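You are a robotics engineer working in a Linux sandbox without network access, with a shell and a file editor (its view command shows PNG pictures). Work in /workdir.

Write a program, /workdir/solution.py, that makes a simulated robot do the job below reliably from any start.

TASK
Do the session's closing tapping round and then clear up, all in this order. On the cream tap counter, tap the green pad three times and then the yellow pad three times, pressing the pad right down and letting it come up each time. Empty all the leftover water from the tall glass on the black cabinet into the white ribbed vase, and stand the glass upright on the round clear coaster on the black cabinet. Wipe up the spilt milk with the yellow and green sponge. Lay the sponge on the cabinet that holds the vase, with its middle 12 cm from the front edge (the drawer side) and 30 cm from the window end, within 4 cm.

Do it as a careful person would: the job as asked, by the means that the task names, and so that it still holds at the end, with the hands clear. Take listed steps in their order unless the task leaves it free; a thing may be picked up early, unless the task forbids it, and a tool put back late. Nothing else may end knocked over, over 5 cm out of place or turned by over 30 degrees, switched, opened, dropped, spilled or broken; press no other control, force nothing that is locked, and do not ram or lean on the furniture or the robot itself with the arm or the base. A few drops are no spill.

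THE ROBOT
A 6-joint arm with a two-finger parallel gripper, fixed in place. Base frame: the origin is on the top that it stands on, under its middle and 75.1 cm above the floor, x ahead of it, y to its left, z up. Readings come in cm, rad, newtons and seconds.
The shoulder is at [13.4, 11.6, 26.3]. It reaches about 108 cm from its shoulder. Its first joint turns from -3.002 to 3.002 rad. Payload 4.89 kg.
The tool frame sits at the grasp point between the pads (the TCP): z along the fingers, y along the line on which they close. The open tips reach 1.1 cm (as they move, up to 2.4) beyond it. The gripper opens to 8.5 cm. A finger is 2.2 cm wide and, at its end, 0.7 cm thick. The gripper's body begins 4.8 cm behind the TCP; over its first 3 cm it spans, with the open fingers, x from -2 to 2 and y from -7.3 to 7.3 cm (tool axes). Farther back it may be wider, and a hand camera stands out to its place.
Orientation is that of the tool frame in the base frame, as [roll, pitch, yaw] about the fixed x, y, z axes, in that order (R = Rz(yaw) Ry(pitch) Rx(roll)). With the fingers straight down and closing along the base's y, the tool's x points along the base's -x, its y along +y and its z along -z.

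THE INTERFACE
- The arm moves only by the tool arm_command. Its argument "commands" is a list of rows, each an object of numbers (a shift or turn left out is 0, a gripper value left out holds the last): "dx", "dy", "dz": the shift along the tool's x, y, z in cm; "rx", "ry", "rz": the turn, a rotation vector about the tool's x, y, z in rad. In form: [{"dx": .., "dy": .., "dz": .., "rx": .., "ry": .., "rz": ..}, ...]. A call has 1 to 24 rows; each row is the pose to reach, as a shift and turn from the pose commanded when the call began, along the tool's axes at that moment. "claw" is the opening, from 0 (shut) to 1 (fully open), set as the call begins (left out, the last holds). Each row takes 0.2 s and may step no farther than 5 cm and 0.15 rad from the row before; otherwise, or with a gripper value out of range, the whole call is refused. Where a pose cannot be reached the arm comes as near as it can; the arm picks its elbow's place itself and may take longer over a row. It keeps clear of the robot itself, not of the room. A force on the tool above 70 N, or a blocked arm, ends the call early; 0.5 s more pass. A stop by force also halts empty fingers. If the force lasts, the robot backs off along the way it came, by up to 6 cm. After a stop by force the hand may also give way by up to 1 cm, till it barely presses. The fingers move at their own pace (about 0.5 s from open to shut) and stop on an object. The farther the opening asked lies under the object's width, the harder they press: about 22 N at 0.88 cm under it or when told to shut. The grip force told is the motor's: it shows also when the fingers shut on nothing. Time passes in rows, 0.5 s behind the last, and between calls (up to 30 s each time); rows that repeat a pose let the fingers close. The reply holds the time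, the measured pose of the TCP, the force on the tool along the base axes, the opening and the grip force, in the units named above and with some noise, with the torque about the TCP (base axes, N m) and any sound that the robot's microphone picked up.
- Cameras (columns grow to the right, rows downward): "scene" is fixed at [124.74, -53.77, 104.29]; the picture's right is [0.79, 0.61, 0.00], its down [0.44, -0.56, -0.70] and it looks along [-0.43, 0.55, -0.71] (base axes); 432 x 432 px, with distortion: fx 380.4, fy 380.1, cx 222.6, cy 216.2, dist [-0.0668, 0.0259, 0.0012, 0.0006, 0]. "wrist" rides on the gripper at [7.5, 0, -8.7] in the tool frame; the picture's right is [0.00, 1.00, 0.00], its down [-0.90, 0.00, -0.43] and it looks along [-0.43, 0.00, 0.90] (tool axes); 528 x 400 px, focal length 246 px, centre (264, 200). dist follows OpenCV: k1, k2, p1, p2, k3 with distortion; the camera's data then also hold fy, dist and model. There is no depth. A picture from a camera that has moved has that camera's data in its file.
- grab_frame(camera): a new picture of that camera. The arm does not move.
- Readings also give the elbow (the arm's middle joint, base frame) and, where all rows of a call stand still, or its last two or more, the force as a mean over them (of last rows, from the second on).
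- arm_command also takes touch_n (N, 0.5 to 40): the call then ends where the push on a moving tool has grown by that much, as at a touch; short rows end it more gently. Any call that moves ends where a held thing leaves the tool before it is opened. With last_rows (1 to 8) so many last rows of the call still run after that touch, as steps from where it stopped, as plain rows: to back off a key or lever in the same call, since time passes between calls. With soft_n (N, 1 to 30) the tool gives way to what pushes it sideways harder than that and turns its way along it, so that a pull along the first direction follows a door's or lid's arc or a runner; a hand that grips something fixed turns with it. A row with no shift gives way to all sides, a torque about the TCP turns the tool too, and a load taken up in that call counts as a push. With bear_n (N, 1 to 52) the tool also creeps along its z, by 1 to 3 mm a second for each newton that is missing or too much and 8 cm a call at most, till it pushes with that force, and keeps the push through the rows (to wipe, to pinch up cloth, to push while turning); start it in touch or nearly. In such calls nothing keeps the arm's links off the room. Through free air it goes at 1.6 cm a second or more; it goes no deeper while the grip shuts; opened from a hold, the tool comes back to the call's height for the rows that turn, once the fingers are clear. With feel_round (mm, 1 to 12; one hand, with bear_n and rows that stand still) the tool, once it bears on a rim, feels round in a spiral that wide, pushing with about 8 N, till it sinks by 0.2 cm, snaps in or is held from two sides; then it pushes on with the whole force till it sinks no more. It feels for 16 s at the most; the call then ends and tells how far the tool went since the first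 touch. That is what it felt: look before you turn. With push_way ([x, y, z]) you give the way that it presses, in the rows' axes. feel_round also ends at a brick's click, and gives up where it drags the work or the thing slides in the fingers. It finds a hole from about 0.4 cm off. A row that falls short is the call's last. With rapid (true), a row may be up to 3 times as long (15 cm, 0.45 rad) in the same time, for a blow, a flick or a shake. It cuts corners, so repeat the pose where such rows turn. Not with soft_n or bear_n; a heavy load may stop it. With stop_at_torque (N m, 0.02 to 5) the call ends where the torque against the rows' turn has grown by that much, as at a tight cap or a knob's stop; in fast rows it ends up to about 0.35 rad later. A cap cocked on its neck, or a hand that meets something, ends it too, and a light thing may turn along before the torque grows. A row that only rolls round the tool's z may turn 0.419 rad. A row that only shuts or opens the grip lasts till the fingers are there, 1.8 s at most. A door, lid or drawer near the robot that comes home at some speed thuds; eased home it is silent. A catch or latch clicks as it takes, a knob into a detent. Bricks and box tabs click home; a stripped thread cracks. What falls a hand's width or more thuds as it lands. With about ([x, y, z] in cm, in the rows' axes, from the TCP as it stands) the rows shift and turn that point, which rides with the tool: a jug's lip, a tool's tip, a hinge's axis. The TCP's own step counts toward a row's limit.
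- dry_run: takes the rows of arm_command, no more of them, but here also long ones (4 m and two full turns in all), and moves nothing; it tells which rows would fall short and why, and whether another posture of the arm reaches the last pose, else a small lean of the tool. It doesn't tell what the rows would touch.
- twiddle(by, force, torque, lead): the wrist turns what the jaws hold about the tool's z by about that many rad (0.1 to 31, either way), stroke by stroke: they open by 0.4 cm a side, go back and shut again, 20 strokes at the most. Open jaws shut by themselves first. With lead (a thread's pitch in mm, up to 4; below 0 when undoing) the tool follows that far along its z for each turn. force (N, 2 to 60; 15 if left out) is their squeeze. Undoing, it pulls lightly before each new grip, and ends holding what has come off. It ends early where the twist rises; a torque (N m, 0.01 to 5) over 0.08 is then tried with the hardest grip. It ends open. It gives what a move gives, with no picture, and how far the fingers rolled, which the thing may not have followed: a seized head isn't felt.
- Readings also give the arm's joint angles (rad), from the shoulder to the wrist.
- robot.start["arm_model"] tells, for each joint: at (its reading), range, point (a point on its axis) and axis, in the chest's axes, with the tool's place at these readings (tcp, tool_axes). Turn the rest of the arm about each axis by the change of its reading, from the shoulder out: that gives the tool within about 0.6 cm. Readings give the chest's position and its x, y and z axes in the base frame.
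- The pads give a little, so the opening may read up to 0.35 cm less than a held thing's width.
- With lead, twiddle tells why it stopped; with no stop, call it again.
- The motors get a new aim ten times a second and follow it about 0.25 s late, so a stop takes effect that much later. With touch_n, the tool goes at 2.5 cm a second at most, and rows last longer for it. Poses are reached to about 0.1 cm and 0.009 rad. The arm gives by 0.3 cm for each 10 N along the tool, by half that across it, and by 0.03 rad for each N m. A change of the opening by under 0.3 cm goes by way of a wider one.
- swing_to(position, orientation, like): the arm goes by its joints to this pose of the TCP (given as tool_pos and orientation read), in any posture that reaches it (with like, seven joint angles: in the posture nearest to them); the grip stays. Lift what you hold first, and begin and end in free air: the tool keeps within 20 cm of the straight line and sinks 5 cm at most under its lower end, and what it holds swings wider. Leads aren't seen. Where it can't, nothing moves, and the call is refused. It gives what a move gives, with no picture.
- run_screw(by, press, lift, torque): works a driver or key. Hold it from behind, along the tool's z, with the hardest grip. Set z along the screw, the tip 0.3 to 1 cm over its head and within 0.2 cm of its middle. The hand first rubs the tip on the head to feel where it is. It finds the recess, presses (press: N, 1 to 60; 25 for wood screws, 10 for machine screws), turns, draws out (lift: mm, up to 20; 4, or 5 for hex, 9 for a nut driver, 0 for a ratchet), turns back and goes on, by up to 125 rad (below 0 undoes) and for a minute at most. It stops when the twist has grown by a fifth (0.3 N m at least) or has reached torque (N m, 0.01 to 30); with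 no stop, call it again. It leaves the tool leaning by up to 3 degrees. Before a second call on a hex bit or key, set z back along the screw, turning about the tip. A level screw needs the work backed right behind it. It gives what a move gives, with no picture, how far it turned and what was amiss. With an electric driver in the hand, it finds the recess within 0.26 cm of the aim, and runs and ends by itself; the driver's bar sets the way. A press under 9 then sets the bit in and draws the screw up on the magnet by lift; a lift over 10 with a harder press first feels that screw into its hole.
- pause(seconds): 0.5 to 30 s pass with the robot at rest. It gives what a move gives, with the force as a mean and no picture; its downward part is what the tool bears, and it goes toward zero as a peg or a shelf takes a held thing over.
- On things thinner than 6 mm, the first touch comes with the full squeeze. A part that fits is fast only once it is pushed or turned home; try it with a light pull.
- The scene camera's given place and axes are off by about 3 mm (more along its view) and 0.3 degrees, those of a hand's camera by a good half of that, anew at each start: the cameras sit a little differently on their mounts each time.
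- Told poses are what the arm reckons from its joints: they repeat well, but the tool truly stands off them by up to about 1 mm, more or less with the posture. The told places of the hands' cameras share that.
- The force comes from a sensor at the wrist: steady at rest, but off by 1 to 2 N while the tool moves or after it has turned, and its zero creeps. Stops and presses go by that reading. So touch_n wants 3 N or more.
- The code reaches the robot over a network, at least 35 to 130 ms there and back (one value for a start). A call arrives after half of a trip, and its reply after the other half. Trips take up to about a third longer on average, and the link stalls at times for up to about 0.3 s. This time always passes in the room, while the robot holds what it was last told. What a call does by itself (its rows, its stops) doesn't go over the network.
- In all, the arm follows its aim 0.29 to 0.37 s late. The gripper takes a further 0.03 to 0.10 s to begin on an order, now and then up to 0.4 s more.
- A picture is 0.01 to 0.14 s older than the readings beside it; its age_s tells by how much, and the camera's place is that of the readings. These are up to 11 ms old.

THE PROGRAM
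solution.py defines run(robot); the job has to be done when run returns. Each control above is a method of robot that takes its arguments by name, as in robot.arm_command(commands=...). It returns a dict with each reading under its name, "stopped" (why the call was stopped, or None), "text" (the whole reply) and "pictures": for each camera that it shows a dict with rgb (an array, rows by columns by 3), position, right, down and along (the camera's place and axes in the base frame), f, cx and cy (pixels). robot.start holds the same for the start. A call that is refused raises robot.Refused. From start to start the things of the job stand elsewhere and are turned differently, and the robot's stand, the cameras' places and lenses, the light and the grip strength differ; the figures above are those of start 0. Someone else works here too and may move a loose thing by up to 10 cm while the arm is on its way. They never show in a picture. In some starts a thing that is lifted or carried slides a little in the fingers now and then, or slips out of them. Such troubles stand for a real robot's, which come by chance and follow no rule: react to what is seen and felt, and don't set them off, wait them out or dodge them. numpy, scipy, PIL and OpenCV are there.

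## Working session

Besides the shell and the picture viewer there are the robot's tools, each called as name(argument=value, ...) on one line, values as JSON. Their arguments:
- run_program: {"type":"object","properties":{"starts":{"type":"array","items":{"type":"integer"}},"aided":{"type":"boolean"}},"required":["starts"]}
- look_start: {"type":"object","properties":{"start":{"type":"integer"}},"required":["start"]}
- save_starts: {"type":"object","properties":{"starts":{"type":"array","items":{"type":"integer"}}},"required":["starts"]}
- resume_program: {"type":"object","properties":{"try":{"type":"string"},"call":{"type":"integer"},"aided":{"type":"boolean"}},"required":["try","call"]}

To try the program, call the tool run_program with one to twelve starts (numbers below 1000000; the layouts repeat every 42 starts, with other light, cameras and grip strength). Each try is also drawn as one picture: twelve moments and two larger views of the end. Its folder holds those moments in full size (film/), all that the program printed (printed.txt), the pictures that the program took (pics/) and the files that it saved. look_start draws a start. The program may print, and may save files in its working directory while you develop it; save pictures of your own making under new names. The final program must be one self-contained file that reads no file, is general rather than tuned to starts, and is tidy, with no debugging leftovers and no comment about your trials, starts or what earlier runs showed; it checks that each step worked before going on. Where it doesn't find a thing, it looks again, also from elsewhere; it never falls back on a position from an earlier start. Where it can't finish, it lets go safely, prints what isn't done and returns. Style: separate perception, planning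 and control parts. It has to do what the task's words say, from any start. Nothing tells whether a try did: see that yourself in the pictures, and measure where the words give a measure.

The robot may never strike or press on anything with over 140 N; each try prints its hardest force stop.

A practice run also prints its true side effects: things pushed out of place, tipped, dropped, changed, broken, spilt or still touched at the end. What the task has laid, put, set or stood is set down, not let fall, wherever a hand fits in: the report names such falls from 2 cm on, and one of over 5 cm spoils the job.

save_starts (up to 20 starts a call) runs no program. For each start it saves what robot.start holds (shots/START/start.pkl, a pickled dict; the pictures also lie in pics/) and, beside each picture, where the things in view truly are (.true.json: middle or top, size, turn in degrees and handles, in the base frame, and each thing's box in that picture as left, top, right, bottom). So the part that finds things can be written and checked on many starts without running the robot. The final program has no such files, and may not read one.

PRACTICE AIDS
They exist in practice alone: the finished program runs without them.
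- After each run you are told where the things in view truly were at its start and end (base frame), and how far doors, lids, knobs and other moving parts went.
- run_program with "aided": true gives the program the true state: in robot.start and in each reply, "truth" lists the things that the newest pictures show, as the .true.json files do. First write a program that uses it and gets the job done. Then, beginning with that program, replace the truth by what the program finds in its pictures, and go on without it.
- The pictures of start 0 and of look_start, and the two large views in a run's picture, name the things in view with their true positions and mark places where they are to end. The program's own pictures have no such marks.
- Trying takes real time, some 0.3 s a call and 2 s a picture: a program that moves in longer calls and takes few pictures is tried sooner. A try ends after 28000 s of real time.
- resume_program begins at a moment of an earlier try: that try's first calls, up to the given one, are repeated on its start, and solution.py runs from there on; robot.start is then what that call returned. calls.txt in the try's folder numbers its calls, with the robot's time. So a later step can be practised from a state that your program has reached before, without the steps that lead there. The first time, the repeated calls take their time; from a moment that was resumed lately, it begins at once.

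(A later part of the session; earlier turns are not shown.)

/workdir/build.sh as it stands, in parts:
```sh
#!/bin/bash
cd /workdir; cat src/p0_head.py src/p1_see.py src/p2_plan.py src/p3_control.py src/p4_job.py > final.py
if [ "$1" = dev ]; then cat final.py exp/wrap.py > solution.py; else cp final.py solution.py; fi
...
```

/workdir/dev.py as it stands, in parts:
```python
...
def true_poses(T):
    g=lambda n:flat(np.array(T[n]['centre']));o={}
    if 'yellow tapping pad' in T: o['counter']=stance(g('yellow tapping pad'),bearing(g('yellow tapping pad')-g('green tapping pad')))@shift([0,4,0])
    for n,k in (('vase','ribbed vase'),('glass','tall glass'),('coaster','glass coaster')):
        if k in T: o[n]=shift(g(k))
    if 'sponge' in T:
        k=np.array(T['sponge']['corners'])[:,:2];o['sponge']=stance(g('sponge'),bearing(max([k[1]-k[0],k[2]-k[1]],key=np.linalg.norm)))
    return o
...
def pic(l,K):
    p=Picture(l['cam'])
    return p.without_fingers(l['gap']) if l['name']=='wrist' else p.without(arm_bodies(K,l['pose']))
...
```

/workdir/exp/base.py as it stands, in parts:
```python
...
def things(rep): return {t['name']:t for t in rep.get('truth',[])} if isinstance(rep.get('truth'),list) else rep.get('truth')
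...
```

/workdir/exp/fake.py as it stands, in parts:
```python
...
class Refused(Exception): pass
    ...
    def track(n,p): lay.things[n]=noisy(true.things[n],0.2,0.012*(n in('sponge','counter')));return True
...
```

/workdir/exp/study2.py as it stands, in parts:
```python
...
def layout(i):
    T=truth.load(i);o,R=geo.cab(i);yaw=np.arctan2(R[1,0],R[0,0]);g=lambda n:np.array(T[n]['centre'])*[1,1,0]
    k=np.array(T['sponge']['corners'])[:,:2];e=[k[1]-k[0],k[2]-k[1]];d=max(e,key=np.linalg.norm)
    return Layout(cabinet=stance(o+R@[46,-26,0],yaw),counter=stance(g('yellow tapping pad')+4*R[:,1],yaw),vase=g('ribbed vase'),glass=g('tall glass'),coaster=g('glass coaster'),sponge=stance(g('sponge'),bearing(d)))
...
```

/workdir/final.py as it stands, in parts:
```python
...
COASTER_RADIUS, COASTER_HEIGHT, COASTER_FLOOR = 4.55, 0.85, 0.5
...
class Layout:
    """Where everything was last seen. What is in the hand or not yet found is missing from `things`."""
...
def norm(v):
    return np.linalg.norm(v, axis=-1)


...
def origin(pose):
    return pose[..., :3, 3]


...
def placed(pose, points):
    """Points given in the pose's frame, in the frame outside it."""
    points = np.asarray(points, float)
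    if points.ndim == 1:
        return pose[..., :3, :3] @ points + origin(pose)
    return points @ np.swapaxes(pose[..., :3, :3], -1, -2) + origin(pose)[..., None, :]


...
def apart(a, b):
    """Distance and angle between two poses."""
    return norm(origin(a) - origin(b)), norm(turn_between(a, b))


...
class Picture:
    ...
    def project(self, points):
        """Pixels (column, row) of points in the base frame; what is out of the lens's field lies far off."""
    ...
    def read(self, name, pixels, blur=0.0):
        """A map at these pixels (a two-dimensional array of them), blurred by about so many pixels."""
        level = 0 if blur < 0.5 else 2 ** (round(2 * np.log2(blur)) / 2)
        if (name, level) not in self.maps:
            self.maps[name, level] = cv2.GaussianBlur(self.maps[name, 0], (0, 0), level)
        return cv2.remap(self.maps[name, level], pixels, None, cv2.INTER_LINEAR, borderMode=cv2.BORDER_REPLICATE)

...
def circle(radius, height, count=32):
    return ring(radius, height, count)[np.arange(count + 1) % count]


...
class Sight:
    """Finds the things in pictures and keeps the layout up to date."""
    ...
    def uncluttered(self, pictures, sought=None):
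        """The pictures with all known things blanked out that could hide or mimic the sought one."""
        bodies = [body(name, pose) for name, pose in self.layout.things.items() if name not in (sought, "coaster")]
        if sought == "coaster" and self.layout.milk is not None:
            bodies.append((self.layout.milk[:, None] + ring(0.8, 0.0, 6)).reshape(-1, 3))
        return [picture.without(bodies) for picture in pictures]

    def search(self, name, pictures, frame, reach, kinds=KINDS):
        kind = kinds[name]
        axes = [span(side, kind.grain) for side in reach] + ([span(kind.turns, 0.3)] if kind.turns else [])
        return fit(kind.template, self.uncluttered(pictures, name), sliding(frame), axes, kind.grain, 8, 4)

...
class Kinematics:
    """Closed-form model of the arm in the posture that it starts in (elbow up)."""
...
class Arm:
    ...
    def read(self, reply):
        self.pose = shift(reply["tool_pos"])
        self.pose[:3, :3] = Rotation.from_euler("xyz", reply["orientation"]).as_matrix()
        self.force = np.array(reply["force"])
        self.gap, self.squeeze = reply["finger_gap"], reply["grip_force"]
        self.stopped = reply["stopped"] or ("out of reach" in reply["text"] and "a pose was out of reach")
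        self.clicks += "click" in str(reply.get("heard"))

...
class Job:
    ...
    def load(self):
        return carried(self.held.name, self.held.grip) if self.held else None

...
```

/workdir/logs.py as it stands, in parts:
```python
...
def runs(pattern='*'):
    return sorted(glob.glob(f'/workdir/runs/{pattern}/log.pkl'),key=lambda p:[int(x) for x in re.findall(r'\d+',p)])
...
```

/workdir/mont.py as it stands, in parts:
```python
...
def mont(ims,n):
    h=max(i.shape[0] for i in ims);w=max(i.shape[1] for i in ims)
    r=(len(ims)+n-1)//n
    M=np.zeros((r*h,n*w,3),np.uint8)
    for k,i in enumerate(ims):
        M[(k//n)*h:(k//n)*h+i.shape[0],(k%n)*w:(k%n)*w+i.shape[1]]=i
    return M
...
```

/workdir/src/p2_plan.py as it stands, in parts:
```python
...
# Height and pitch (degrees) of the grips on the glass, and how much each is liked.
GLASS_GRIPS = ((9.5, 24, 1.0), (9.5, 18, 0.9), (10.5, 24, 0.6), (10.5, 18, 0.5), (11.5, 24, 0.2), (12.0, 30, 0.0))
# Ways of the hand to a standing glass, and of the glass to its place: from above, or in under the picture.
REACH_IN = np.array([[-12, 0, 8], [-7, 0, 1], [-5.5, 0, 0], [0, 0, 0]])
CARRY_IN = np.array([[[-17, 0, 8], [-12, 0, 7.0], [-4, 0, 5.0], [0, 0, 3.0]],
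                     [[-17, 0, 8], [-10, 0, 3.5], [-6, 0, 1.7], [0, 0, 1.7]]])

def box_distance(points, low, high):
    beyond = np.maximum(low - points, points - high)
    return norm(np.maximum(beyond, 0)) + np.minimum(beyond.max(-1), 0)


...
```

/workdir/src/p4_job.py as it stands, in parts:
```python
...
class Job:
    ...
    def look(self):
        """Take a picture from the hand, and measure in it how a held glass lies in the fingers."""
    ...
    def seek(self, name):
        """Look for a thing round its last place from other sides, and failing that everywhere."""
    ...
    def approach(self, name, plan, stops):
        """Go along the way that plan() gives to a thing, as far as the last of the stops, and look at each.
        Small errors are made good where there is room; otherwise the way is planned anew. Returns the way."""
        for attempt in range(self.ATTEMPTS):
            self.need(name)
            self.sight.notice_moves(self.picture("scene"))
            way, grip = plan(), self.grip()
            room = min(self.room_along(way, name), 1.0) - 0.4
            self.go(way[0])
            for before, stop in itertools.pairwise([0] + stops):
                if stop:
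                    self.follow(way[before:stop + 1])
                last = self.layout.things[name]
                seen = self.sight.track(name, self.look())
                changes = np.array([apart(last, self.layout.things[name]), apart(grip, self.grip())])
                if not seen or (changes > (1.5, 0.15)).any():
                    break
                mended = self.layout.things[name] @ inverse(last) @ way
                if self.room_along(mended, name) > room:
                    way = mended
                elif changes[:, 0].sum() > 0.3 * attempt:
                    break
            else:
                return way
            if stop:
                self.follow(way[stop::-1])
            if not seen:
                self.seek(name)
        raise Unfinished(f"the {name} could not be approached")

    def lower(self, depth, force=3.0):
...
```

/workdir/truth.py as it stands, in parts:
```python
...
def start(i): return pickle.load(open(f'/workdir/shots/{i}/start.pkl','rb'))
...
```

run_program(starts=[354063,495940,731981,42426,643321,345248,73889,218370,158311,514179,648076,341858])

```text
start 354063: the program ran to its end; ended at 210 s after 135 calls; force stops 0; side effects: sponge was laid on the spill, not wiped over it; picture: runs/040_start354063/film.png
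truly, at the start (base frame, cm): green tapping pad middle [48.1, -9.0, 4.3], slid to -0.0 (shut 0.0, open 0.6); yellow tapping pad middle [55.1, -9.0, 4.3], slid to -0.0 (shut 0.0, open 0.6); tall glass middle [87.6, 21.3, 7.9], turned -25.0 degrees; ribbed vase middle [106.6, 12.9, 13.6], turned 0.0 degrees; glass coaster middle [73.6, 26.5, 0.5], turned 47.0 degrees; sponge middle [106.6, -8.1, 1.6]; right cabinet top top [77.9, 8.0, 0.0], turned 0.0 degrees
truly, at the end (base frame, cm): tall glass middle [87.5, 21.3, 7.9], turned -27.0 degrees; ribbed vase middle [106.6, 12.9, 13.6], turned 0.0 degrees; glass coaster middle [73.6, 26.5, 0.5], turned 47.0 degrees; sponge middle [106.6, -8.1, 1.6]; zero button middle [60.4, -2.2, 4.2], slid to -0.0 (shut 0.0, open 0.6); tap counter middle [55.1, -5.0, 1.8], turned 0.0 degrees; right cabinet upper drawer middle [77.9, 2.0, -22.7], slid to 0.0 (shut 0.0, open 40.0)
truly, parts that move: green tapping pad slides from 0 (shut) to 6 (open) mm: -0 at the start, -0 to 6 on the way, -0 at the end; yellow tapping pad slides from 0 (shut) to 6 (open) mm: -0 at the start, -0 to 6 on the way, -0 at the end; zero button slides from 0 (shut) to 6 (open) mm: -0 at the start, -0 to -0 on the way, -0 at the end; red tapping pad slides from 0 (shut) to 6 (open) mm: -0 at the start, -0 to -0 on the way, -0 at the end; counter pointer turns from 0 (shut) to 243 (open) degrees: 0 at the start, 0 to 72.9 on the way, 72.9 at the end; right cabinet upper drawer slides from 0 (shut) to 400 (open) mm: 0 at the start, 0 to 0 on the way, 0 at the end
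  glass grip h 9.5 pitch 18
  TRACK coaster stand_glass/approach seen False err 0.0 jump 0.0 log 37
  TRACK coaster stand_glass/approach seen False err 0.0 jump 0.0 log 41
  TRACK coaster stand_glass/approach seen False err 0.0 jump 0.0 log 45
  TRACK coaster stand_glass/approach seen False err 0.0 jump 0.0 log 49
  TRACK coaster stand_glass/approach seen False err 0.0 jump 0.0 log 53
  SETBACK let_go 188.4 Unfinished('the coaster could not be approached') log 55
Stopped: the coaster could not be approached. Not done: stand the glass on the coaster; wipe up the milk; lay the sponge in its place.

start 495940: the program ran to its end; ended at 235 s after 134 calls; force stops 0; side effects: none; picture: runs/040_start495940/film.png
truly, at the start (base frame, cm): green tapping pad middle [43.6, -4.0, 4.3], slid to -0.0 (shut 0.0, open 0.6); yellow tapping pad middle [50.6, -4.0, 4.3], slid to -0.0 (shut 0.0, open 0.6); tall glass middle [69.5, 8.8, 7.9], turned -110.0 degrees; ribbed vase middle [102.1, 17.9, 13.6], turned 0.0 degrees; glass coaster middle [50.1, 21.0, 0.5], turned 83.0 degrees; sponge middle [103.1, -1.4, 1.6]; right cabinet top top [82.9, 13.0, 0.0], turned 0.0 degrees
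truly, at the end (base frame, cm): green tapping pad middle [43.6, -4.0, 4.3], slid to -0.0 (shut 0.0, open 0.6); yellow tapping pad middle [50.6, -4.0, 4.3], slid to -0.0 (shut 0.0, open 0.6); tall glass middle [50.1, 21.0, 8.4], turned -90.0 degrees; ribbed vase middle [102.1, 17.9, 13.6], turned 0.0 degrees; sponge middle [99.0, -0.4, 1.6]; right cabinet top top [82.9, 13.0, 0.0], turned 0.0 degrees; red tapping pad middle [57.6, -4.0, 4.3], slid to -0.0 (shut 0.0, open 0.6); zero button middle [55.9, 2.8, 4.2], slid to -0.0 (shut 0.0, open 0.6)
truly, parts that move: green tapping pad slides from 0 (shut) to 6 (open) mm: -0 at the start, -0 to 6 on the way, -0 at the end; yellow tapping pad slides from 0 (shut) to 6 (open) mm: -0 at the start, -0 to 6 on the way, -0 at the end; red tapping pad slides from 0 (shut) to 6 (open) mm: -0 at the start, -0 to -0 on the way, -0 at the end; zero button slides from 0 (shut) to 6 (open) mm: -0 at the start, -0 to -0 on the way, -0 at the end; counter pointer turns from 0 (shut) to 243 (open) degrees: 0 at the start, 0 to 72.9 on the way, 72.9 at the end; right cabinet upper drawer slides from 0 (shut) to 400 (open) mm: 0 at the start, 0 to 0 on the way, 0 at the end
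  glass grip h 9.5 pitch 24
  tare 0.4 gap 3.88 sq 8.2 firm True
  tare -0.6 gap 3.88 sq 8.8 firm True
The job is done.

start 731981: the program ran to its end; ended at 251 s after 138 calls; force stops 0; side effects: none; picture: runs/040_start731981/film.png
truly, at the start (base frame, cm): green tapping pad middle [44.4, -4.0, 4.3], slid to -0.0 (shut 0.0, open 0.6); yellow tapping pad middle [51.4, -4.0, 4.3], slid to -0.0 (shut 0.0, open 0.6); tall glass middle [84.1, 18.2, 7.9], turned 12.0 degrees; ribbed vase middle [102.8, 17.9, 13.6], turned 0.0 degrees; glass coaster middle [70.2, 12.6, 0.5], turned 156.0 degrees; sponge middle [107.7, -2.1, 1.6]; right cabinet top top [82.9, 13.0, 0.0], turned 0.0 degrees
truly, at the end (base frame, cm): green tapping pad middle [44.4, -4.0, 4.3], slid to -0.0 (shut 0.0, open 0.6); yellow tapping pad middle [51.4, -4.0, 4.3], slid to -0.0 (shut 0.0, open 0.6); tall glass middle [70.0, 13.0, 8.4], turned 58.0 degrees; ribbed vase middle [102.8, 17.9, 13.6], turned 0.0 degrees; glass coaster middle [70.2, 12.6, 0.5], turned 156.0 degrees; sponge middle [98.8, -0.2, 1.6]; right cabinet top top [82.9, 13.0, 0.0], turned 0.0 degrees
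truly, parts that move: green tapping pad slides from 0 (shut) to 6 (open) mm: -0 at the start, -0 to 6 on the way, -0 at the end; yellow tapping pad slides from 0 (shut) to 6 (open) mm: -0 at the start, -0 to 6 on the way, -0 at the end; zero button slides from 0 (shut) to 6 (open) mm: -0 at the start, -0 to -0 on the way, -0 at the end; red tapping pad slides from 0 (shut) to 6 (open) mm: -0 at the start, -0 to -0 on the way, -0 at the end; counter pointer turns from 0 (shut) to 243 (open) degrees: 0 at the start, 0 to 72.9 on the way, 72.9 at the end; right cabinet upper drawer slides from 0 (shut) to 400 (open) mm: 0 at the start, 0 to 0 on the way, 0 at the end
  glass grip h 9.6 pitch 24
  tare -0.0 gap 3.83 sq 8.0 firm True
  milk left None log 42
  tare -0.0 gap 3.83 sq 7.3 firm True
The job is done.

start 42426: the program ran to its end; ended at 251 s after 141 calls; force stops 0; side effects: none; picture: runs/040_start42426/film.png
truly, at the start (base frame, cm): green tapping pad middle [36.4, -9.0, 3.9], slid to -0.0 (shut 0.0, open 0.6); yellow tapping pad middle [43.4, -9.0, 4.1], slid to -0.0 (shut 0.0, open 0.6); tall glass middle [58.5, 25.8, 7.9], turned 134.0 degrees; ribbed vase middle [95.1, 12.9, 13.6], turned 0.0 degrees; glass coaster middle [42.8, 14.3, 0.5], turned 40.0 degrees; sponge middle [93.5, -7.2, 1.6]; right cabinet top top [77.9, 8.0, 0.0], turned 0.0 degrees
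truly, at the end (base frame, cm): tall glass middle [42.5, 14.6, 8.4], turned 145.0 degrees; ribbed vase middle [95.1, 12.9, 13.6], turned 0.0 degrees; sponge middle [93.8, -5.4, 1.6]; right cabinet top top [77.9, 8.0, 0.0], turned 0.0 degrees; red tapping pad middle [50.4, -9.0, 4.2], slid to -0.0 (shut 0.0, open 0.6)
truly, parts that move: green tapping pad slides from 0 (shut) to 6 (open) mm: -0 at the start, -0 to 6 on the way, -0 at the end; yellow tapping pad slides from 0 (shut) to 6 (open) mm: -0 at the start, -0 to 6 on the way, -0 at the end; red tapping pad slides from 0 (shut) to 6 (open) mm: -0 at the start, -0 to -0 on the way, -0 at the end; zero button slides from 0 (shut) to 6 (open) mm: -0 at the start, -0 to -0 on the way, -0 at the end; counter pointer turns from 0 (shut) to 243 (open) degrees: 0 at the start, 0 to 72.9 on the way, 72.9 at the end; right cabinet upper drawer slides from 0 (shut) to 400 (open) mm: 0 at the start, 0 to 0 on the way, 0 at the end
  glass grip h 9.8 pitch 20
  TRACK coaster stand_glass/approach seen False err 0.0 jump 0.0 log 37
  tare 0.1 gap 3.76 sq 8.3 firm True
  tare 0.2 gap 3.76 sq 8.0 firm True
The job is done.

start 643321: the program ran to its end; ended at 273 s after 148 calls; force stops 0; side effects: none; picture: runs/040_start643321/film.png
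truly, at the start (base frame, cm): green tapping pad middle [45.6, -4.0, 4.3], slid to -0.0 (shut 0.0, open 0.6); yellow tapping pad middle [52.6, -4.0, 4.3], slid to -0.0 (shut 0.0, open 0.6); tall glass middle [61.6, 29.2, 7.9], turned -65.0 degrees; ribbed vase middle [104.1, 17.9, 13.6], turned 0.0 degrees; glass coaster middle [45.4, 25.0, 0.5], turned 68.0 degrees; sponge middle [103.8, 0.7, 1.6]; right cabinet top top [82.9, 13.0, 0.0], turned 0.0 degrees
truly, at the end (base frame, cm): green tapping pad middle [45.6, -4.0, 4.3], slid to -0.0 (shut 0.0, open 0.6); tall glass middle [45.2, 25.0, 8.4], turned -66.0 degrees; ribbed vase middle [104.1, 17.9, 13.6], turned 0.0 degrees; sponge middle [98.9, -0.3, 1.6]; right cabinet top top [82.9, 13.0, 0.0], turned 0.0 degrees
truly, parts that move: green tapping pad slides from 0 (shut) to 6 (open) mm: -0 at the start, -0 to 6 on the way, -0 at the end; yellow tapping pad slides from 0 (shut) to 6 (open) mm: -0 at the start, -0 to 6 on the way, -0 at the end; red tapping pad slides from 0 (shut) to 6 (open) mm: -0 at the start, -0 to -0 on the way, -0 at the end; zero button slides from 0 (shut) to 6 (open) mm: -0 at the start, -0 to -0 on the way, -0 at the end; counter pointer turns from 0 (shut) to 243 (open) degrees: 0 at the start, 0 to 72.9 on the way, 72.9 at the end; right cabinet upper drawer slides from 0 (shut) to 400 (open) mm: 0 at the start, 0 to 0 on the way, 0 at the end
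  glass grip h 9.6 pitch 24
  tare -8.1 gap 3.84 sq 7.4 firm True
  tare 7.4 gap 3.84 sq 7.4 firm True
The job is done.

start 345248: the program ran to its end; ended at 240 s after 138 calls; force stops 0; side effects: none; picture: runs/040_start345248/film.png
truly, at the start (base frame, cm): green tapping pad middle [42.5, -9.0, 4.2], slid to -0.0 (shut 0.0, open 0.6); yellow tapping pad middle [49.5, -9.0, 4.2], slid to -0.0 (shut 0.0, open 0.6); tall glass middle [63.4, 24.1, 7.9], turned 140.0 degrees; ribbed vase middle [100.9, 12.1, 13.6], turned -6.0 degrees; glass coaster middle [51.0, 28.8, 0.5], turned 56.0 degrees; sponge middle [103.5, -7.0, 1.6]; right cabinet top top [82.9, 8.0, 0.0], turned 0.0 degrees
truly, at the end (base frame, cm): tall glass middle [51.1, 28.9, 8.4], turned 122.0 degrees; ribbed vase middle [100.9, 12.1, 13.6], turned -6.0 degrees; sponge middle [99.3, -6.5, 1.6]; right cabinet top top [82.9, 8.0, 0.0], turned 0.0 degrees
truly, parts that move: green tapping pad slides from 0 (shut) to 6 (open) mm: -0 at the start, -0 to 6 on the way, -0 at the end; yellow tapping pad slides from 0 (shut) to 6 (open) mm: -0 at the start, -0 to 6 on the way, -0 at the end; zero button slides from 0 (shut) to 6 (open) mm: -0 at the start, -0 to -0 on the way, -0 at the end; red tapping pad slides from 0 (shut) to 6 (open) mm: -0 at the start, -0 to -0 on the way, -0 at the end; counter pointer turns from 0 (shut) to 243 (open) degrees: 0 at the start, 0 to 72.9 on the way, 72.9 at the end; right cabinet upper drawer slides from 0 (shut) to 400 (open) mm: 0 at the start, 0 to 0 on the way, 0 at the end
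  glass grip h 9.6 pitch 18
  tare 0.2 gap 3.84 sq 8.0 firm True
  tare -0.7 gap 3.84 sq 7.1 firm True
The job is done.

start 73889: the program ran to its end; ended at 253 s after 138 calls; force stops 0; side effects: none; picture: runs/040_start73889/film.png
truly, at the start (base frame, cm): green tapping pad middle [45.1, -9.0, 4.3], slid to -0.0 (shut 0.0, open 0.6); yellow tapping pad middle [52.1, -9.0, 4.3], slid to -0.0 (shut 0.0, open 0.6); tall glass middle [81.5, 4.1, 7.9], turned 101.0 degrees; ribbed vase middle [105.1, 14.6, 13.6], turned 14.0 degrees; glass coaster middle [60.8, 16.3, 0.5], turned -38.0 degrees; sponge middle [108.3, -8.5, 1.6]; right cabinet top top [82.9, 8.0, 0.0], turned 0.0 degrees
truly, at the end (base frame, cm): tall glass middle [60.4, 16.3, 8.4], turned 140.0 degrees; ribbed vase middle [105.1, 14.6, 13.6], turned 14.0 degrees; sponge middle [99.3, -5.4, 1.6]; right cabinet top top [82.9, 8.0, 0.0], turned 0.0 degrees
truly, parts that move: green tapping pad slides from 0 (shut) to 6 (open) mm: -0 at the start, -0 to 6 on the way, -0 at the end; yellow tapping pad slides from 0 (shut) to 6 (open) mm: -0 at the start, -0 to 6 on the way, -0 at the end; red tapping pad slides from 0 (shut) to 6 (open) mm: -0 at the start, -0 to -0 on the way, -0 at the end; zero button slides from 0 (shut) to 6 (open) mm: -0 at the start, -0 to -0 on the way, -0 at the end; counter pointer turns from 0 (shut) to 243 (open) degrees: 0 at the start, 0 to 72.9 on the way, 72.9 at the end; right cabinet upper drawer slides from 0 (shut) to 400 (open) mm: 0 at the start, 0 to 0 on the way, 0 at the end
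  glass grip h 9.5 pitch 24
  tare 8.6 gap 3.77 sq 8.0 firm True
  tare 0.4 gap 3.77 sq 7.4 firm True
The job is done.

start 218370: the program ran to its end; ended at 232 s after 132 calls; force stops 0; side effects: none; picture: runs/040_start218370/film.png
truly, at the start (base frame, cm): green tapping pad middle [40.0, -9.0, 4.3], slid to -0.0 (shut 0.0, open 0.6); yellow tapping pad middle [47.0, -9.0, 4.3], slid to -0.0 (shut 0.0, open 0.6); tall glass middle [71.7, 16.1, 7.9], turned 55.0 degrees; ribbed vase middle [97.1, 13.4, 13.6], turned 172.0 degrees; glass coaster middle [52.5, 15.5, 0.5], turned 68.0 degrees; sponge middle [101.2, -8.7, 1.6]; right cabinet top top [77.9, 8.0, 0.0], turned 0.0 degrees
truly, at the end (base frame, cm): tall glass middle [52.1, 15.4, 8.4], turned 82.0 degrees; ribbed vase middle [97.1, 13.4, 13.6], turned 172.0 degrees; sponge middle [94.2, -4.9, 1.6]; right cabinet top top [77.9, 8.0, 0.0], turned 0.0 degrees
truly, parts that move: green tapping pad slides from 0 (shut) to 6 (open) mm: -0 at the start, -0 to 6 on the way, -0 at the end; yellow tapping pad slides from 0 (shut) to 6 (open) mm: -0 at the start, -0 to 6 on the way, -0 at the end; red tapping pad slides from 0 (shut) to 6 (open) mm: -0 at the start, -0 to -0 on the way, -0 at the end; zero button slides from 0 (shut) to 6 (open) mm: -0 at the start, -0 to -0 on the way, -0 at the end; counter pointer turns from 0 (shut) to 243 (open) degrees: 0 at the start, 0 to 72.9 on the way, 72.9 at the end; right cabinet upper drawer slides from 0 (shut) to 400 (open) mm: 0 at the start, 0 to 0 on the way, 0 at the end
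  glass grip h 9.6 pitch 18
  tare -0.3 gap 3.78 sq 8.6 firm True
  tare 0.8 gap 3.78 sq 7.8 firm True
The job is done.

start 158311: the program ran to its end; ended at 242 s after 137 calls; force stops 0; side effects: none; picture: runs/040_start158311/film.png
truly, at the start (base frame, cm): green tapping pad middle [52.1, -4.0, 4.3], slid to -0.0 (shut 0.0, open 0.6); yellow tapping pad middle [59.1, -4.0, 4.3], slid to -0.0 (shut 0.0, open 0.6); tall glass middle [80.2, 24.4, 7.9], turned -132.0 degrees; ribbed vase middle [110.6, 17.9, 13.6], turned 0.0 degrees; glass coaster middle [61.0, 34.7, 0.5], turned -90.0 degrees; sponge middle [107.2, -2.7, 1.6]; right cabinet top top [82.9, 13.0, 0.0], turned 0.0 degrees
truly, at the end (base frame, cm): green tapping pad middle [52.1, -4.0, 4.3], slid to -0.0 (shut 0.0, open 0.6); yellow tapping pad middle [59.1, -4.0, 4.3], slid to -0.0 (shut 0.0, open 0.6); tall glass middle [60.8, 34.5, 8.4], turned -127.0 degrees; ribbed vase middle [110.6, 17.9, 13.6], turned 0.0 degrees; sponge middle [98.8, -1.2, 1.6]; right cabinet top top [82.9, 13.0, 0.0], turned 0.0 degrees; red tapping pad middle [66.1, -4.0, 4.3], slid to -0.0 (shut 0.0, open 0.6); zero button middle [64.4, 2.8, 4.2], slid to -0.0 (shut 0.0, open 0.6); tap counter middle [59.1, 0.0, 1.8], turned 0.0 degrees
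truly, parts that move: green tapping pad slides from 0 (shut) to 6 (open) mm: -0 at the start, -0 to 6 on the way, -0 at the end; yellow tapping pad slides from 0 (shut) to 6 (open) mm: -0 at the start, -0 to 6 on the way, -0 at the end; red tapping pad slides from 0 (shut) to 6 (open) mm: -0 at the start, -0 to -0 on the way, -0 at the end; zero button slides from 0 (shut) to 6 (open) mm: -0 at the start, -0 to -0 on the way, -0 at the end; counter pointer turns from 0 (shut) to 243 (open) degrees: 0 at the start, 0 to 72.9 on the way, 72.9 at the end; right cabinet upper drawer slides from 0 (shut) to 400 (open) mm: 0 at the start, 0 to 0 on the way, 0 at the end
  glass grip h 9.4 pitch 18
  tare -6.5 gap 3.74 sq 7.8 firm True
  milk left None log 42
  tare 5.6 gap 3.74 sq 8.6 firm True
The job is done.

start 514179: the program ran to its end; ended at 271 s after 155 calls; force stops 0; side effects: none; picture: runs/040_start514179/film.png
truly, at the start (base frame, cm): green tapping pad middle [41.9, -4.0, 4.1], slid to -0.0 (shut 0.0, open 0.6); yellow tapping pad middle [48.9, -4.0, 4.2], slid to -0.0 (shut 0.0, open 0.6); tall glass middle [82.9, 27.9, 7.9], turned 33.0 degrees; ribbed vase middle [100.4, 17.9, 13.6], turned 0.0 degrees; glass coaster middle [58.6, 22.9, 0.5], turned -118.0 degrees; sponge middle [98.7, -0.8, 1.6]; right cabinet top top [82.9, 13.0, 0.0], turned 0.0 degrees
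truly, at the end (base frame, cm): green tapping pad middle [41.9, -4.0, 4.1], slid to -0.0 (shut 0.0, open 0.6); yellow tapping pad middle [48.9, -4.0, 4.2], slid to -0.0 (shut 0.0, open 0.6); tall glass middle [58.4, 22.8, 8.4], turned 114.0 degrees; ribbed vase middle [100.4, 17.9, 13.6], turned 0.0 degrees; glass coaster middle [58.6, 22.9, 0.5], turned -118.0 degrees; sponge middle [98.8, -0.6, 1.6]; right cabinet top top [82.9, 13.0, 0.0], turned 0.0 degrees; red tapping pad middle [55.9, -4.0, 4.2], slid to -0.0 (shut 0.0, open 0.6)
truly, parts that move: green tapping pad slides from 0 (shut) to 6 (open) mm: -0 at the start, -0 to 6 on the way, -0 at the end; yellow tapping pad slides from 0 (shut) to 6 (open) mm: -0 at the start, -0 to 6 on the way, -0 at the end; zero button slides from 0 (shut) to 6 (open) mm: -0 at the start, -0 to -0 on the way, -0 at the end; red tapping pad slides from 0 (shut) to 6 (open) mm: -0 at the start, -0 to -0 on the way, -0 at the end; counter pointer turns from 0 (shut) to 243 (open) degrees: 0 at the start, 0 to 72.9 on the way, 72.9 at the end; right cabinet upper drawer slides from 0 (shut) to 400 (open) mm: 0 at the start, 0 to 0 on the way, 0 at the end
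  glass grip h 9.5 pitch 24
  tare -0.0 gap 5.12 sq 5.5 firm False
  tare -0.0 gap 3.78 sq 8.8 firm True
  tare 0.3 gap 3.78 sq 8.4 firm True
The job is done.

start 648076: the program ran to its end; ended at 231 s after 132 calls; force stops 0; side effects: none; picture: runs/040_start648076/film.png
truly, at the start (base frame, cm): green tapping pad middle [44.0, -4.0, 4.3], slid to -0.0 (shut 0.0, open 0.6); yellow tapping pad middle [51.0, -4.0, 4.3], slid to -0.0 (shut 0.0, open 0.6); tall glass middle [83.1, 22.3, 7.9], turned -178.0 degrees; ribbed vase middle [102.5, 17.9, 13.6], turned 0.0 degrees; glass coaster middle [62.9, 23.0, 0.5], turned -31.0 degrees; sponge middle [108.2, -0.2, 1.6]; right cabinet top top [82.9, 13.0, 0.0], turned 0.0 degrees
truly, at the end (base frame, cm): green tapping pad middle [44.0, -4.0, 4.3], slid to -0.0 (shut 0.0, open 0.6); yellow tapping pad middle [51.0, -4.0, 4.3], slid to -0.0 (shut 0.0, open 0.6); tall glass middle [62.8, 23.1, 8.4], turned -119.0 degrees; ribbed vase middle [102.5, 17.9, 13.6], turned 0.0 degrees; glass coaster middle [62.9, 23.0, 0.5], turned -31.0 degrees; sponge middle [98.2, -0.6, 1.6]; right cabinet top top [82.9, 13.0, 0.0], turned 0.0 degrees; red tapping pad middle [58.0, -4.0, 4.3], slid to -0.0 (shut 0.0, open 0.6); zero button middle [56.3, 2.8, 4.2], slid to -0.0 (shut 0.0, open 0.6)
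truly, parts that move: green tapping pad slides from 0 (shut) to 6 (open) mm: -0 at the start, -0 to 6 on the way, -0 at the end; yellow tapping pad slides from 0 (shut) to 6 (open) mm: -0 at the start, -0 to 6 on the way, -0 at the end; zero button slides from 0 (shut) to 6 (open) mm: -0 at the start, -0 to -0 on the way, -0 at the end; red tapping pad slides from 0 (shut) to 6 (open) mm: -0 at the start, -0 to -0 on the way, -0 at the end; counter pointer turns from 0 (shut) to 243 (open) degrees: 0 at the start, 0 to 72.9 on the way, 72.9 at the end; right cabinet upper drawer slides from 0 (shut) to 400 (open) mm: 0 at the start, 0 to 0 on the way, 0 at the end
  glass grip h 9.6 pitch 24
  tare -0.0 gap 3.72 sq 8.4 firm True
  tare 0.3 gap 3.72 sq 8.1 firm True
The job is done.

start 341858: the program ran to its end; ended at 283 s after 155 calls; force stops 0; side effects: none; picture: runs/040_start341858/film.png
truly, at the start (base frame, cm): green tapping pad middle [43.1, -4.0, 4.2], slid to -0.0 (shut 0.0, open 0.6); yellow tapping pad middle [50.1, -4.0, 4.2], slid to -0.0 (shut 0.0, open 0.6); tall glass middle [55.7, 31.8, 7.9], turned 129.0 degrees; ribbed vase middle [104.0, 17.2, 13.6], turned -3.0 degrees; glass coaster middle [71.2, 16.3, 0.5], turned -177.0 degrees; sponge middle [105.2, -4.0, 1.6]; right cabinet top top [82.9, 13.0, 0.0], turned 0.0 degrees
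truly, at the end (base frame, cm): green tapping pad middle [43.1, -4.0, 4.2], slid to -0.0 (shut 0.0, open 0.6); yellow tapping pad middle [50.1, -4.0, 4.2], slid to -0.0 (shut 0.0, open 0.6); tall glass middle [70.9, 16.4, 8.4], turned 105.0 degrees; ribbed vase middle [104.0, 17.2, 13.6], turned -3.0 degrees; glass coaster middle [71.2, 16.3, 0.5], turned -177.0 degrees; sponge middle [98.6, -0.7, 1.6]; right cabinet top top [82.9, 13.0, 0.0], turned 0.0 degrees; red tapping pad middle [57.1, -4.0, 4.3], slid to -0.0 (shut 0.0, open 0.6); zero button middle [55.4, 2.8, 4.2], slid to -0.0 (shut 0.0, open 0.6)
truly, parts that move: green tapping pad slides from 0 (shut) to 6 (open) mm: -0 at the start, -0 to 6 on the way, -0 at the end; yellow tapping pad slides from 0 (shut) to 6 (open) mm: -0 at the start, -0 to 6 on the way, -0 at the end; red tapping pad slides from 0 (shut) to 6 (open) mm: -0 at the start, -0 to -0 on the way, -0 at the end; zero button slides from 0 (shut) to 6 (open) mm: -0 at the start, -0 to -0 on the way, -0 at the end; counter pointer turns from 0 (shut) to 243 (open) degrees: 0 at the start, 0 to 72.9 on the way, 72.9 at the end; right cabinet upper drawer slides from 0 (shut) to 400 (open) mm: 0 at the start, 0 to 0 on the way, 0 at the end
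  glass grip h 9.5 pitch 24
  tare 1.7 gap 5.2 sq 4.5 firm False
  tare 0.1 gap 3.8 sq 8.3 firm True
  tare -0.0 gap 3.8 sq 8.0 firm True
The job is done.
```

```bash
cd /workdir; cat > exp/t_cst.py <<'E'
from dev import *
import sys,re,mont
ims=[]
for a in sys.argv[1:]:
    r,idx=a.split(':');L=logs.load(f'runs/{r}/log.pkl');n=int(re.findall(r'start(\d+)',r)[0]);K=Kinematics(truth.start(n%42));T=true_poses(truth.load(n%42))
    for i in map(int,idx.split(',')):
        l=L[i];lay=Layout(**l['layout']);S=Sight(lay);P=pic(l,K)
        f=S.search('coaster',[P],lay.things['coaster'],(13,13));h=S.search('coaster',[P],T['coaster'],(0.6,0.6))
        print(r,i,l['tag'],'best err %.1f s %.2f a %.2f n %.2f | true s %.2f a %.2f n %.2f'%(norm(origin(f.pose)-origin(T['coaster'])),f.support,f.agreement,f.shown,h.support,h.agreement,h.shown),'last err %.1f'%norm(origin(lay.things['coaster'])-origin(T['coaster'])))
        im=l['cam']['rgb'][...,::-1].copy();im=(255*(im/255.)**0.6).astype(np.uint8)
        im[S.uncluttered([P],'coaster')[0].free==0]//=2
        for pose,c in ((T['coaster'],(0,255,0)),(f.pose,(0,0,255))):
            for u in P.project(placed(pose,circle(COASTER_RADIUS,0.6,16))): cv2.circle(im,tuple(int(round(x)) for x in u),1,c,-1)
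        ims.append(im)
cv2.imwrite('tmp/a.png',mont.mont(ims,3))
E
./py exp/t_cst.py 040_start354063:36,37,38,41 040_start42426:36,37
```

```text
040_start354063 36 stand_glass/approach best err 0.4 s 0.48 a 0.50 n 1.00 | true s 0.48 a 0.50 n 1.00 last err 0.1
040_start354063 37 stand_glass/approach best err 0.8 s 0.32 a 0.34 n 1.00 | true s 0.32 a 0.34 n 1.00 last err 0.4
040_start354063 38 stand_glass/approach/seek best err 0.4 s 0.70 a 0.73 n 1.00 | true s 0.70 a 0.73 n 1.00 last err 0.4
040_start354063 41 stand_glass/approach best err 0.4 s 0.33 a 0.35 n 1.00 | true s 0.33 a 0.35 n 1.00 last err 0.5
040_start42426 36 stand_glass/approach best err 0.2 s 0.65 a 0.68 n 1.00 | true s 0.65 a 0.68 n 1.00 last err 0.5
040_start42426 37 stand_glass/approach best err 2.2 s 0.35 a 0.37 n 1.00 | true s 0.41 a 0.43 n 1.00 last err 0.2
```

View /workdir/tmp/a.png

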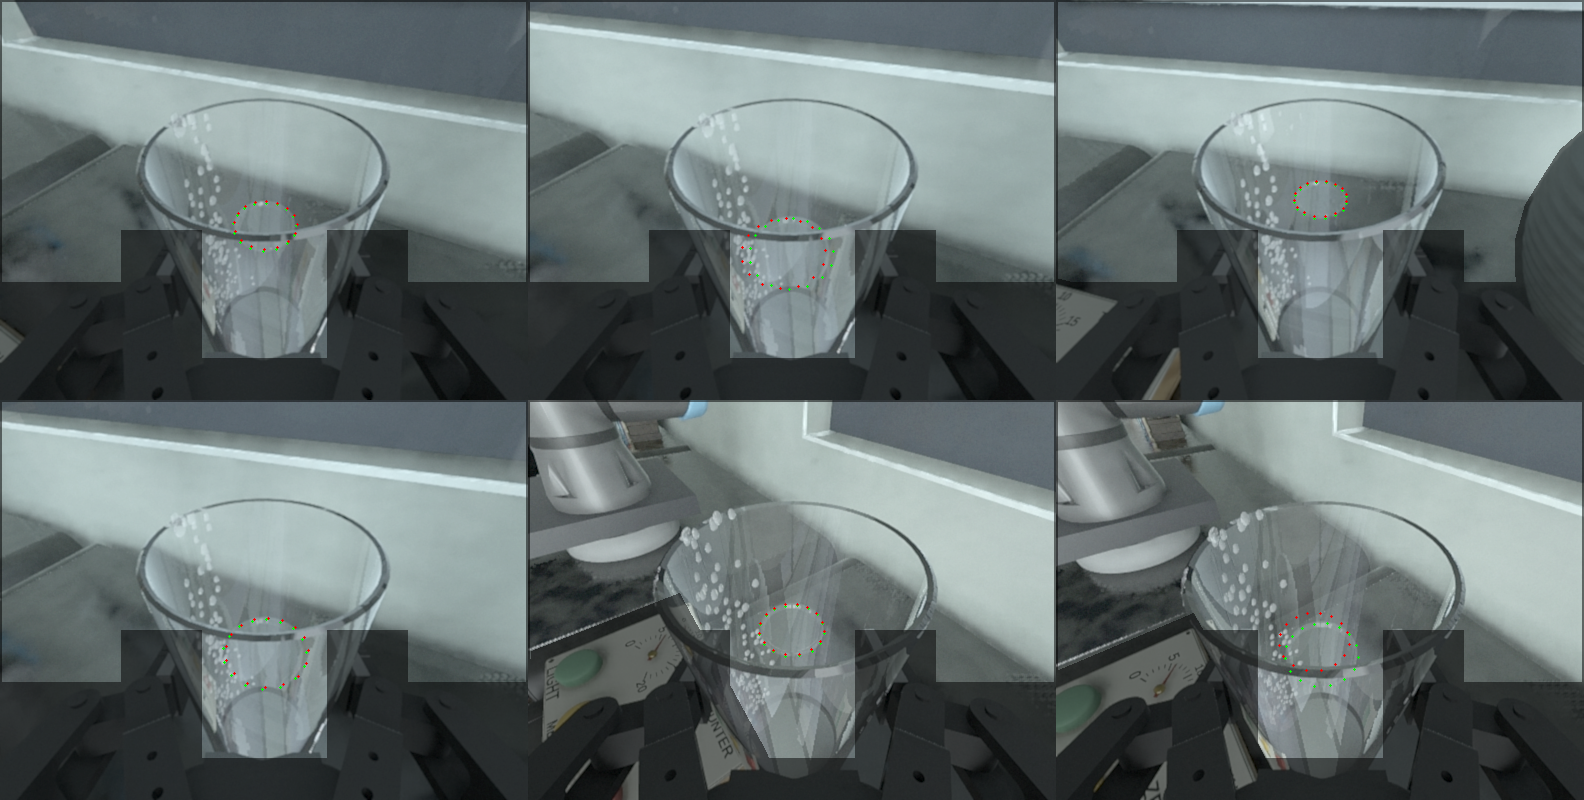

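```bash
cd /workdir; cat > exp/t_trk.py <<'E'
from dev import *
import sys,re
TAG={'tap/approach':'counter','empty_glass/take_glass/take_glass/approach':'glass','stand_glass/approach':'coaster','wipe/take_sponge/approach':'sponge'}
R={}
for p in logs.runs(sys.argv[1]):
    L=logs.load(p);n=int(re.findall(r'start(\d+)',p)[0]);K=Kinematics(truth.start(n%42));T=true_poses(truth.load(n%42));k=0;last=None;done=set()
    for i,l in enumerate(L):
        name=TAG.get(l['tag'])
        if l['name']=='scene': k=0
        if not name or l['name']!='wrist' or name not in sys.argv[2]: continue
        k+=1
        if (name,k) in done: continue
        done.add((name,k))
        lay=Layout(**l['layout']);S=Sight(lay);P=pic(l,K)
        f=S.search(name,[P],lay.things[name],(13,13));pitch=round(np.degrees(np.arcsin(-l['pose'][2,2]))/6)*6 if name in('glass','coaster') else 0
        R.setdefault((name,pitch,k),[]).append((norm(origin(f.pose)-origin(T[name])),f.support,norm(origin(lay.things[name])-origin(T[name]))))
for k in sorted(R):
    v=np.array(R[k]);print(k,len(v),'err mean %.2f max %.1f (before %.2f max %.1f)'%(v[:,0].mean(),v[:,0].max(),v[:,2].mean(),v[:,2].max()),'support',np.sort(v[:,1])[:6].round(2),'med %.2f'%np.median(v[:,1]))
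E
(./py exp/t_trk.py '0[34][890]*' coaster,counter > tmp/s1.txt & ./py exp/t_trk.py '0[34][890]*' glass,sponge > tmp/s2.txt; wait); cat tmp/s1.txt tmp/s2.txt
```

```text
('coaster', 18, 1) 14 err mean 0.41 max 0.8 (before 0.30 max 0.8) support [0.37 0.48 0.5  0.58 0.6  0.65] med 0.65
('coaster', 18, 2) 14 err mean 0.52 max 2.2 (before 0.42 max 0.8) support [0.32 0.35 0.35 0.38 0.38 0.39] med 0.40
('coaster', 24, 1) 17 err mean 0.21 max 0.5 (before 0.35 max 1.4) support [0.5  0.59 0.59 0.6  0.62 0.63] med 0.66
('coaster', 24, 2) 17 err mean 0.23 max 0.4 (before 0.21 max 0.5) support [0.49 0.5  0.52 0.53 0.54 0.55] med 0.58
('coaster', 30, 1) 2 err mean 0.32 max 0.4 (before 0.51 max 0.7) support [0.66 0.7 ] med 0.68
('coaster', 30, 2) 2 err mean 0.31 max 0.4 (before 0.32 max 0.4) support [0.48 0.49] med 0.49
('counter', 0, 1) 34 err mean 0.23 max 0.4 (before 0.36 max 1.1) support [0.71 0.73 0.73 0.73 0.74 0.74] med 0.76
('glass', 18, 1) 15 err mean 0.24 max 0.6 (before 0.34 max 0.7) support [0.51 0.59 0.6  0.61 0.63 0.67] med 0.68
('glass', 18, 2) 15 err mean 0.46 max 1.2 (before 0.24 max 0.6) support [0.52 0.55 0.55 0.55 0.57 0.6 ] med 0.66
('glass', 24, 1) 18 err mean 0.20 max 0.5 (before 0.30 max 0.7) support [0.53 0.57 0.57 0.58 0.62 0.62] med 0.65
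('glass', 24, 2) 18 err mean 0.23 max 0.6 (before 0.20 max 0.5) support [0.53 0.62 0.62 0.63 0.63 0.64] med 0.72
('sponge', 0, 1) 32 err mean 0.25 max 0.8 (before 0.39 max 2.3) support [0.48 0.52 0.54 0.63 0.64 0.68] med 0.76
```

```bash
cd /workdir; python3 - <<'E'
s=open('src/p2_plan.py').read()
old=s[s.index("CARRY_IN = "):s.index("def box_distance")]
new='''CARRY_IN = np.array([[[-21, 0, 7.5], [-16, 0, 7.0], [-10, 0, 7.0], [-4, 0, 5.0], [0, 0, 3.0]],
                     [[-21, 0, 7.5], [-14, 0, 4.0], [-10, 0, 3.5], [-6, 0, 1.7], [0, 0, 1.7]]])


'''
s=s.replace(old,new)
s=s.replace("(9.5, 18, 0.9), (10.5, 24, 0.6), (10.5, 18, 0.5)","(9.5, 18, 0.8), (10.5, 24, 0.6), (10.5, 18, 0.4)")
open('src/p2_plan.py','w').write(s)
s=open('src/p4_job.py').read()
s=s.replace('''        Small errors are made good where there is room; otherwise the way is planned anew. Returns the way."""
        for attempt in range(self.ATTEMPTS):
''','''        Small errors are made good where there is room; otherwise the way is planned anew. Returns the way.
        A poor view at a stop is put up with once a look from elsewhere has shown the thing in its place."""
        confirmed = False
        for attempt in range(self.ATTEMPTS):
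''')
s=s.replace('''                seen = self.sight.track(name, self.look())
                changes''','''                seen = self.sight.track(name, self.look()) or confirmed
                changes''')
s=s.replace('''            if not seen:
                self.seek(name)
        raise Unfinished''','''            if not seen:
                self.seek(name)
                confirmed = apart(last, self.layout.things[name])[0] < 1.5
        raise Unfinished''')
open('src/p4_job.py','w').write(s)
E
cat exp/study4.py; time ./py exp/fake.py 3 4 0
```

```text
from dev import *
import sys
from multiprocessing import Pool
def world(i):
    T=truth.load(i);lay=Layout(true_cab(i),true_poses(T),None,True)
    lay.milk=placed(lay.cabinet,np.array([-46,11.5,0])+np.vstack([ring(4.2,0,12),ring(2,0,6)]))
    return lay,Planner(Kinematics(truth.start(i)),lay)
def one(i):
    lay,P=world(i);o='%2d'%i;C=inverse(lay.cabinet)
    try:
        way=P.glass_grip(True);grip=inverse(stance(origin(lay.things['glass']),bearing(way[-1][:3,2])))@way[-1]
        o+=" h %.1f p %.0f"%(grip[2,3],np.degrees(np.arcsin(-grip[2,2])));lay.things.pop('glass')
        w,m=P.pour(grip);o+=' pour %.1f way %.0f'%(m,np.degrees(bearing((C@w[90])[:3,2])))
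        lip=placed(w[90],[0,0,GLASS_HEIGHT])-GLASS_RADIUS*Z;o+=' lip %s'%(lip-origin(lay.things['vase'])).round(1)
        P.glass_way(origin(lay.things['coaster']),grip)
        lay.things['glass']=lay.things['coaster']
        way,g,firm=P.sponge_grip();rel=inverse(lay.things['sponge'])@way[-1]
        o+=(" firm" if firm else " LIGHT")+' | sponge along %.1f pitch %.0f cam %s skew %.0f side %.0f'%(g[0,3],np.degrees(np.arcsin(-g[2,2])),'top' if g[0,0]>0 else 'under',np.degrees(wrap(bearing(rel[:3,1]) -np.pi/2,np.pi)),np.degrees(np.arcsin(rel[2,1])))+' m %.1f'%P.path_margin(way,None,('sponge',),True)
    except Setback as e: o+=' FAIL '+str(e)
    return o
if __name__=='__main__':
    with Pool(4) as p: print('\n'.join(p.map(one,range(42))))
 0/3 ok t 199 picks 1 minmargin 1.4  
 1/3 ok t 221 picks 2 minmargin 0.1  
 2/3 ok t 207 picks 1 minmargin 1.1  
 3/3 ok t 203 picks 1 minmargin 0.1  
 4/3 ok t 192 picks 1 minmargin 1.4  
 5/3 ok t 196 picks 1 minmargin 0.9  
 6/3 ok t 196 picks 1 minmargin 0.8  
 7/3 ok t 215 picks 1 minmargin 1.2  
 8/3 ok t 195 picks 1 minmargin 0.1  
 9/3 ok t 194 picks 1 minmargin 0.6  
10/3 ok t 214 picks 2 minmargin 0.6  
11/3 ok t 204 picks 1 minmargin 0.9  
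12/3 ok t 191 picks 1 minmargin 1.3  
13/3 ok t 190 picks 1 minmargin 0.1  
14/3 ok t 208 picks 2 minmargin 1.1  
15/3 ok t 235 picks 2 minmargin 1.1  
16/3 ok t 194 picks 1 minmargin 0.0  
17/3 ok t 218 picks 2 minmargin 1.4  
18/3 ok t 213 picks 2 minmargin 0.1  
19/3 ok t 224 picks 2 minmargin 0.6  
20/3 ok t 228 picks 2 minmargin 0.2  
21/3 ok t 192 picks 1 minmargin 1.2  
22/3 ok t 219 picks 2 minmargin 0.5  
23/3 ok t 196 picks 1 minmargin 0.8  
24/3 ok t 196 picks 1 minmargin -0.2 ['survey', 'tour', 'view_from', 'go', 'travel'] 
25/3 ok t 188 picks 1 minmargin 0.5  
26/3 ok t 186 picks 1 minmargin 0.9  
27/3 ok t 189 picks 1 minmargin 0.1  
28/3 ok t 194 picks 1 minmargin 1.4  
29/3 ok t 220 picks 1 minmargin 0.4  
30/3 ok t 191 picks 1 minmargin 1.4  
31/3 ok t 206 picks 1 minmargin 0.1  
32/3 ok t 201 picks 1 minmargin 0.9  
33/3 ok t 195 picks 1 minmargin 0.7  
34/3 ok t 237 picks 2 minmargin 0.7  
35/3 ok t 230 picks 2 minmargin 0.5  
36/3 ok t 208 picks 1 minmargin 0.8  
37/3 ok t 192 picks 1 minmargin 0.8  
38/3 ok t 192 picks 1 minmargin 1.4  
39/3 ok t 197 picks 1 minmargin 1.4  
40/3 ok t 210 picks 2 minmargin 1.4  
41/3 ok t 214 picks 1 minmargin 1.4  
42 of 42
real	3m28.841s
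user	6m44.569s
sys	0m4.122s
```

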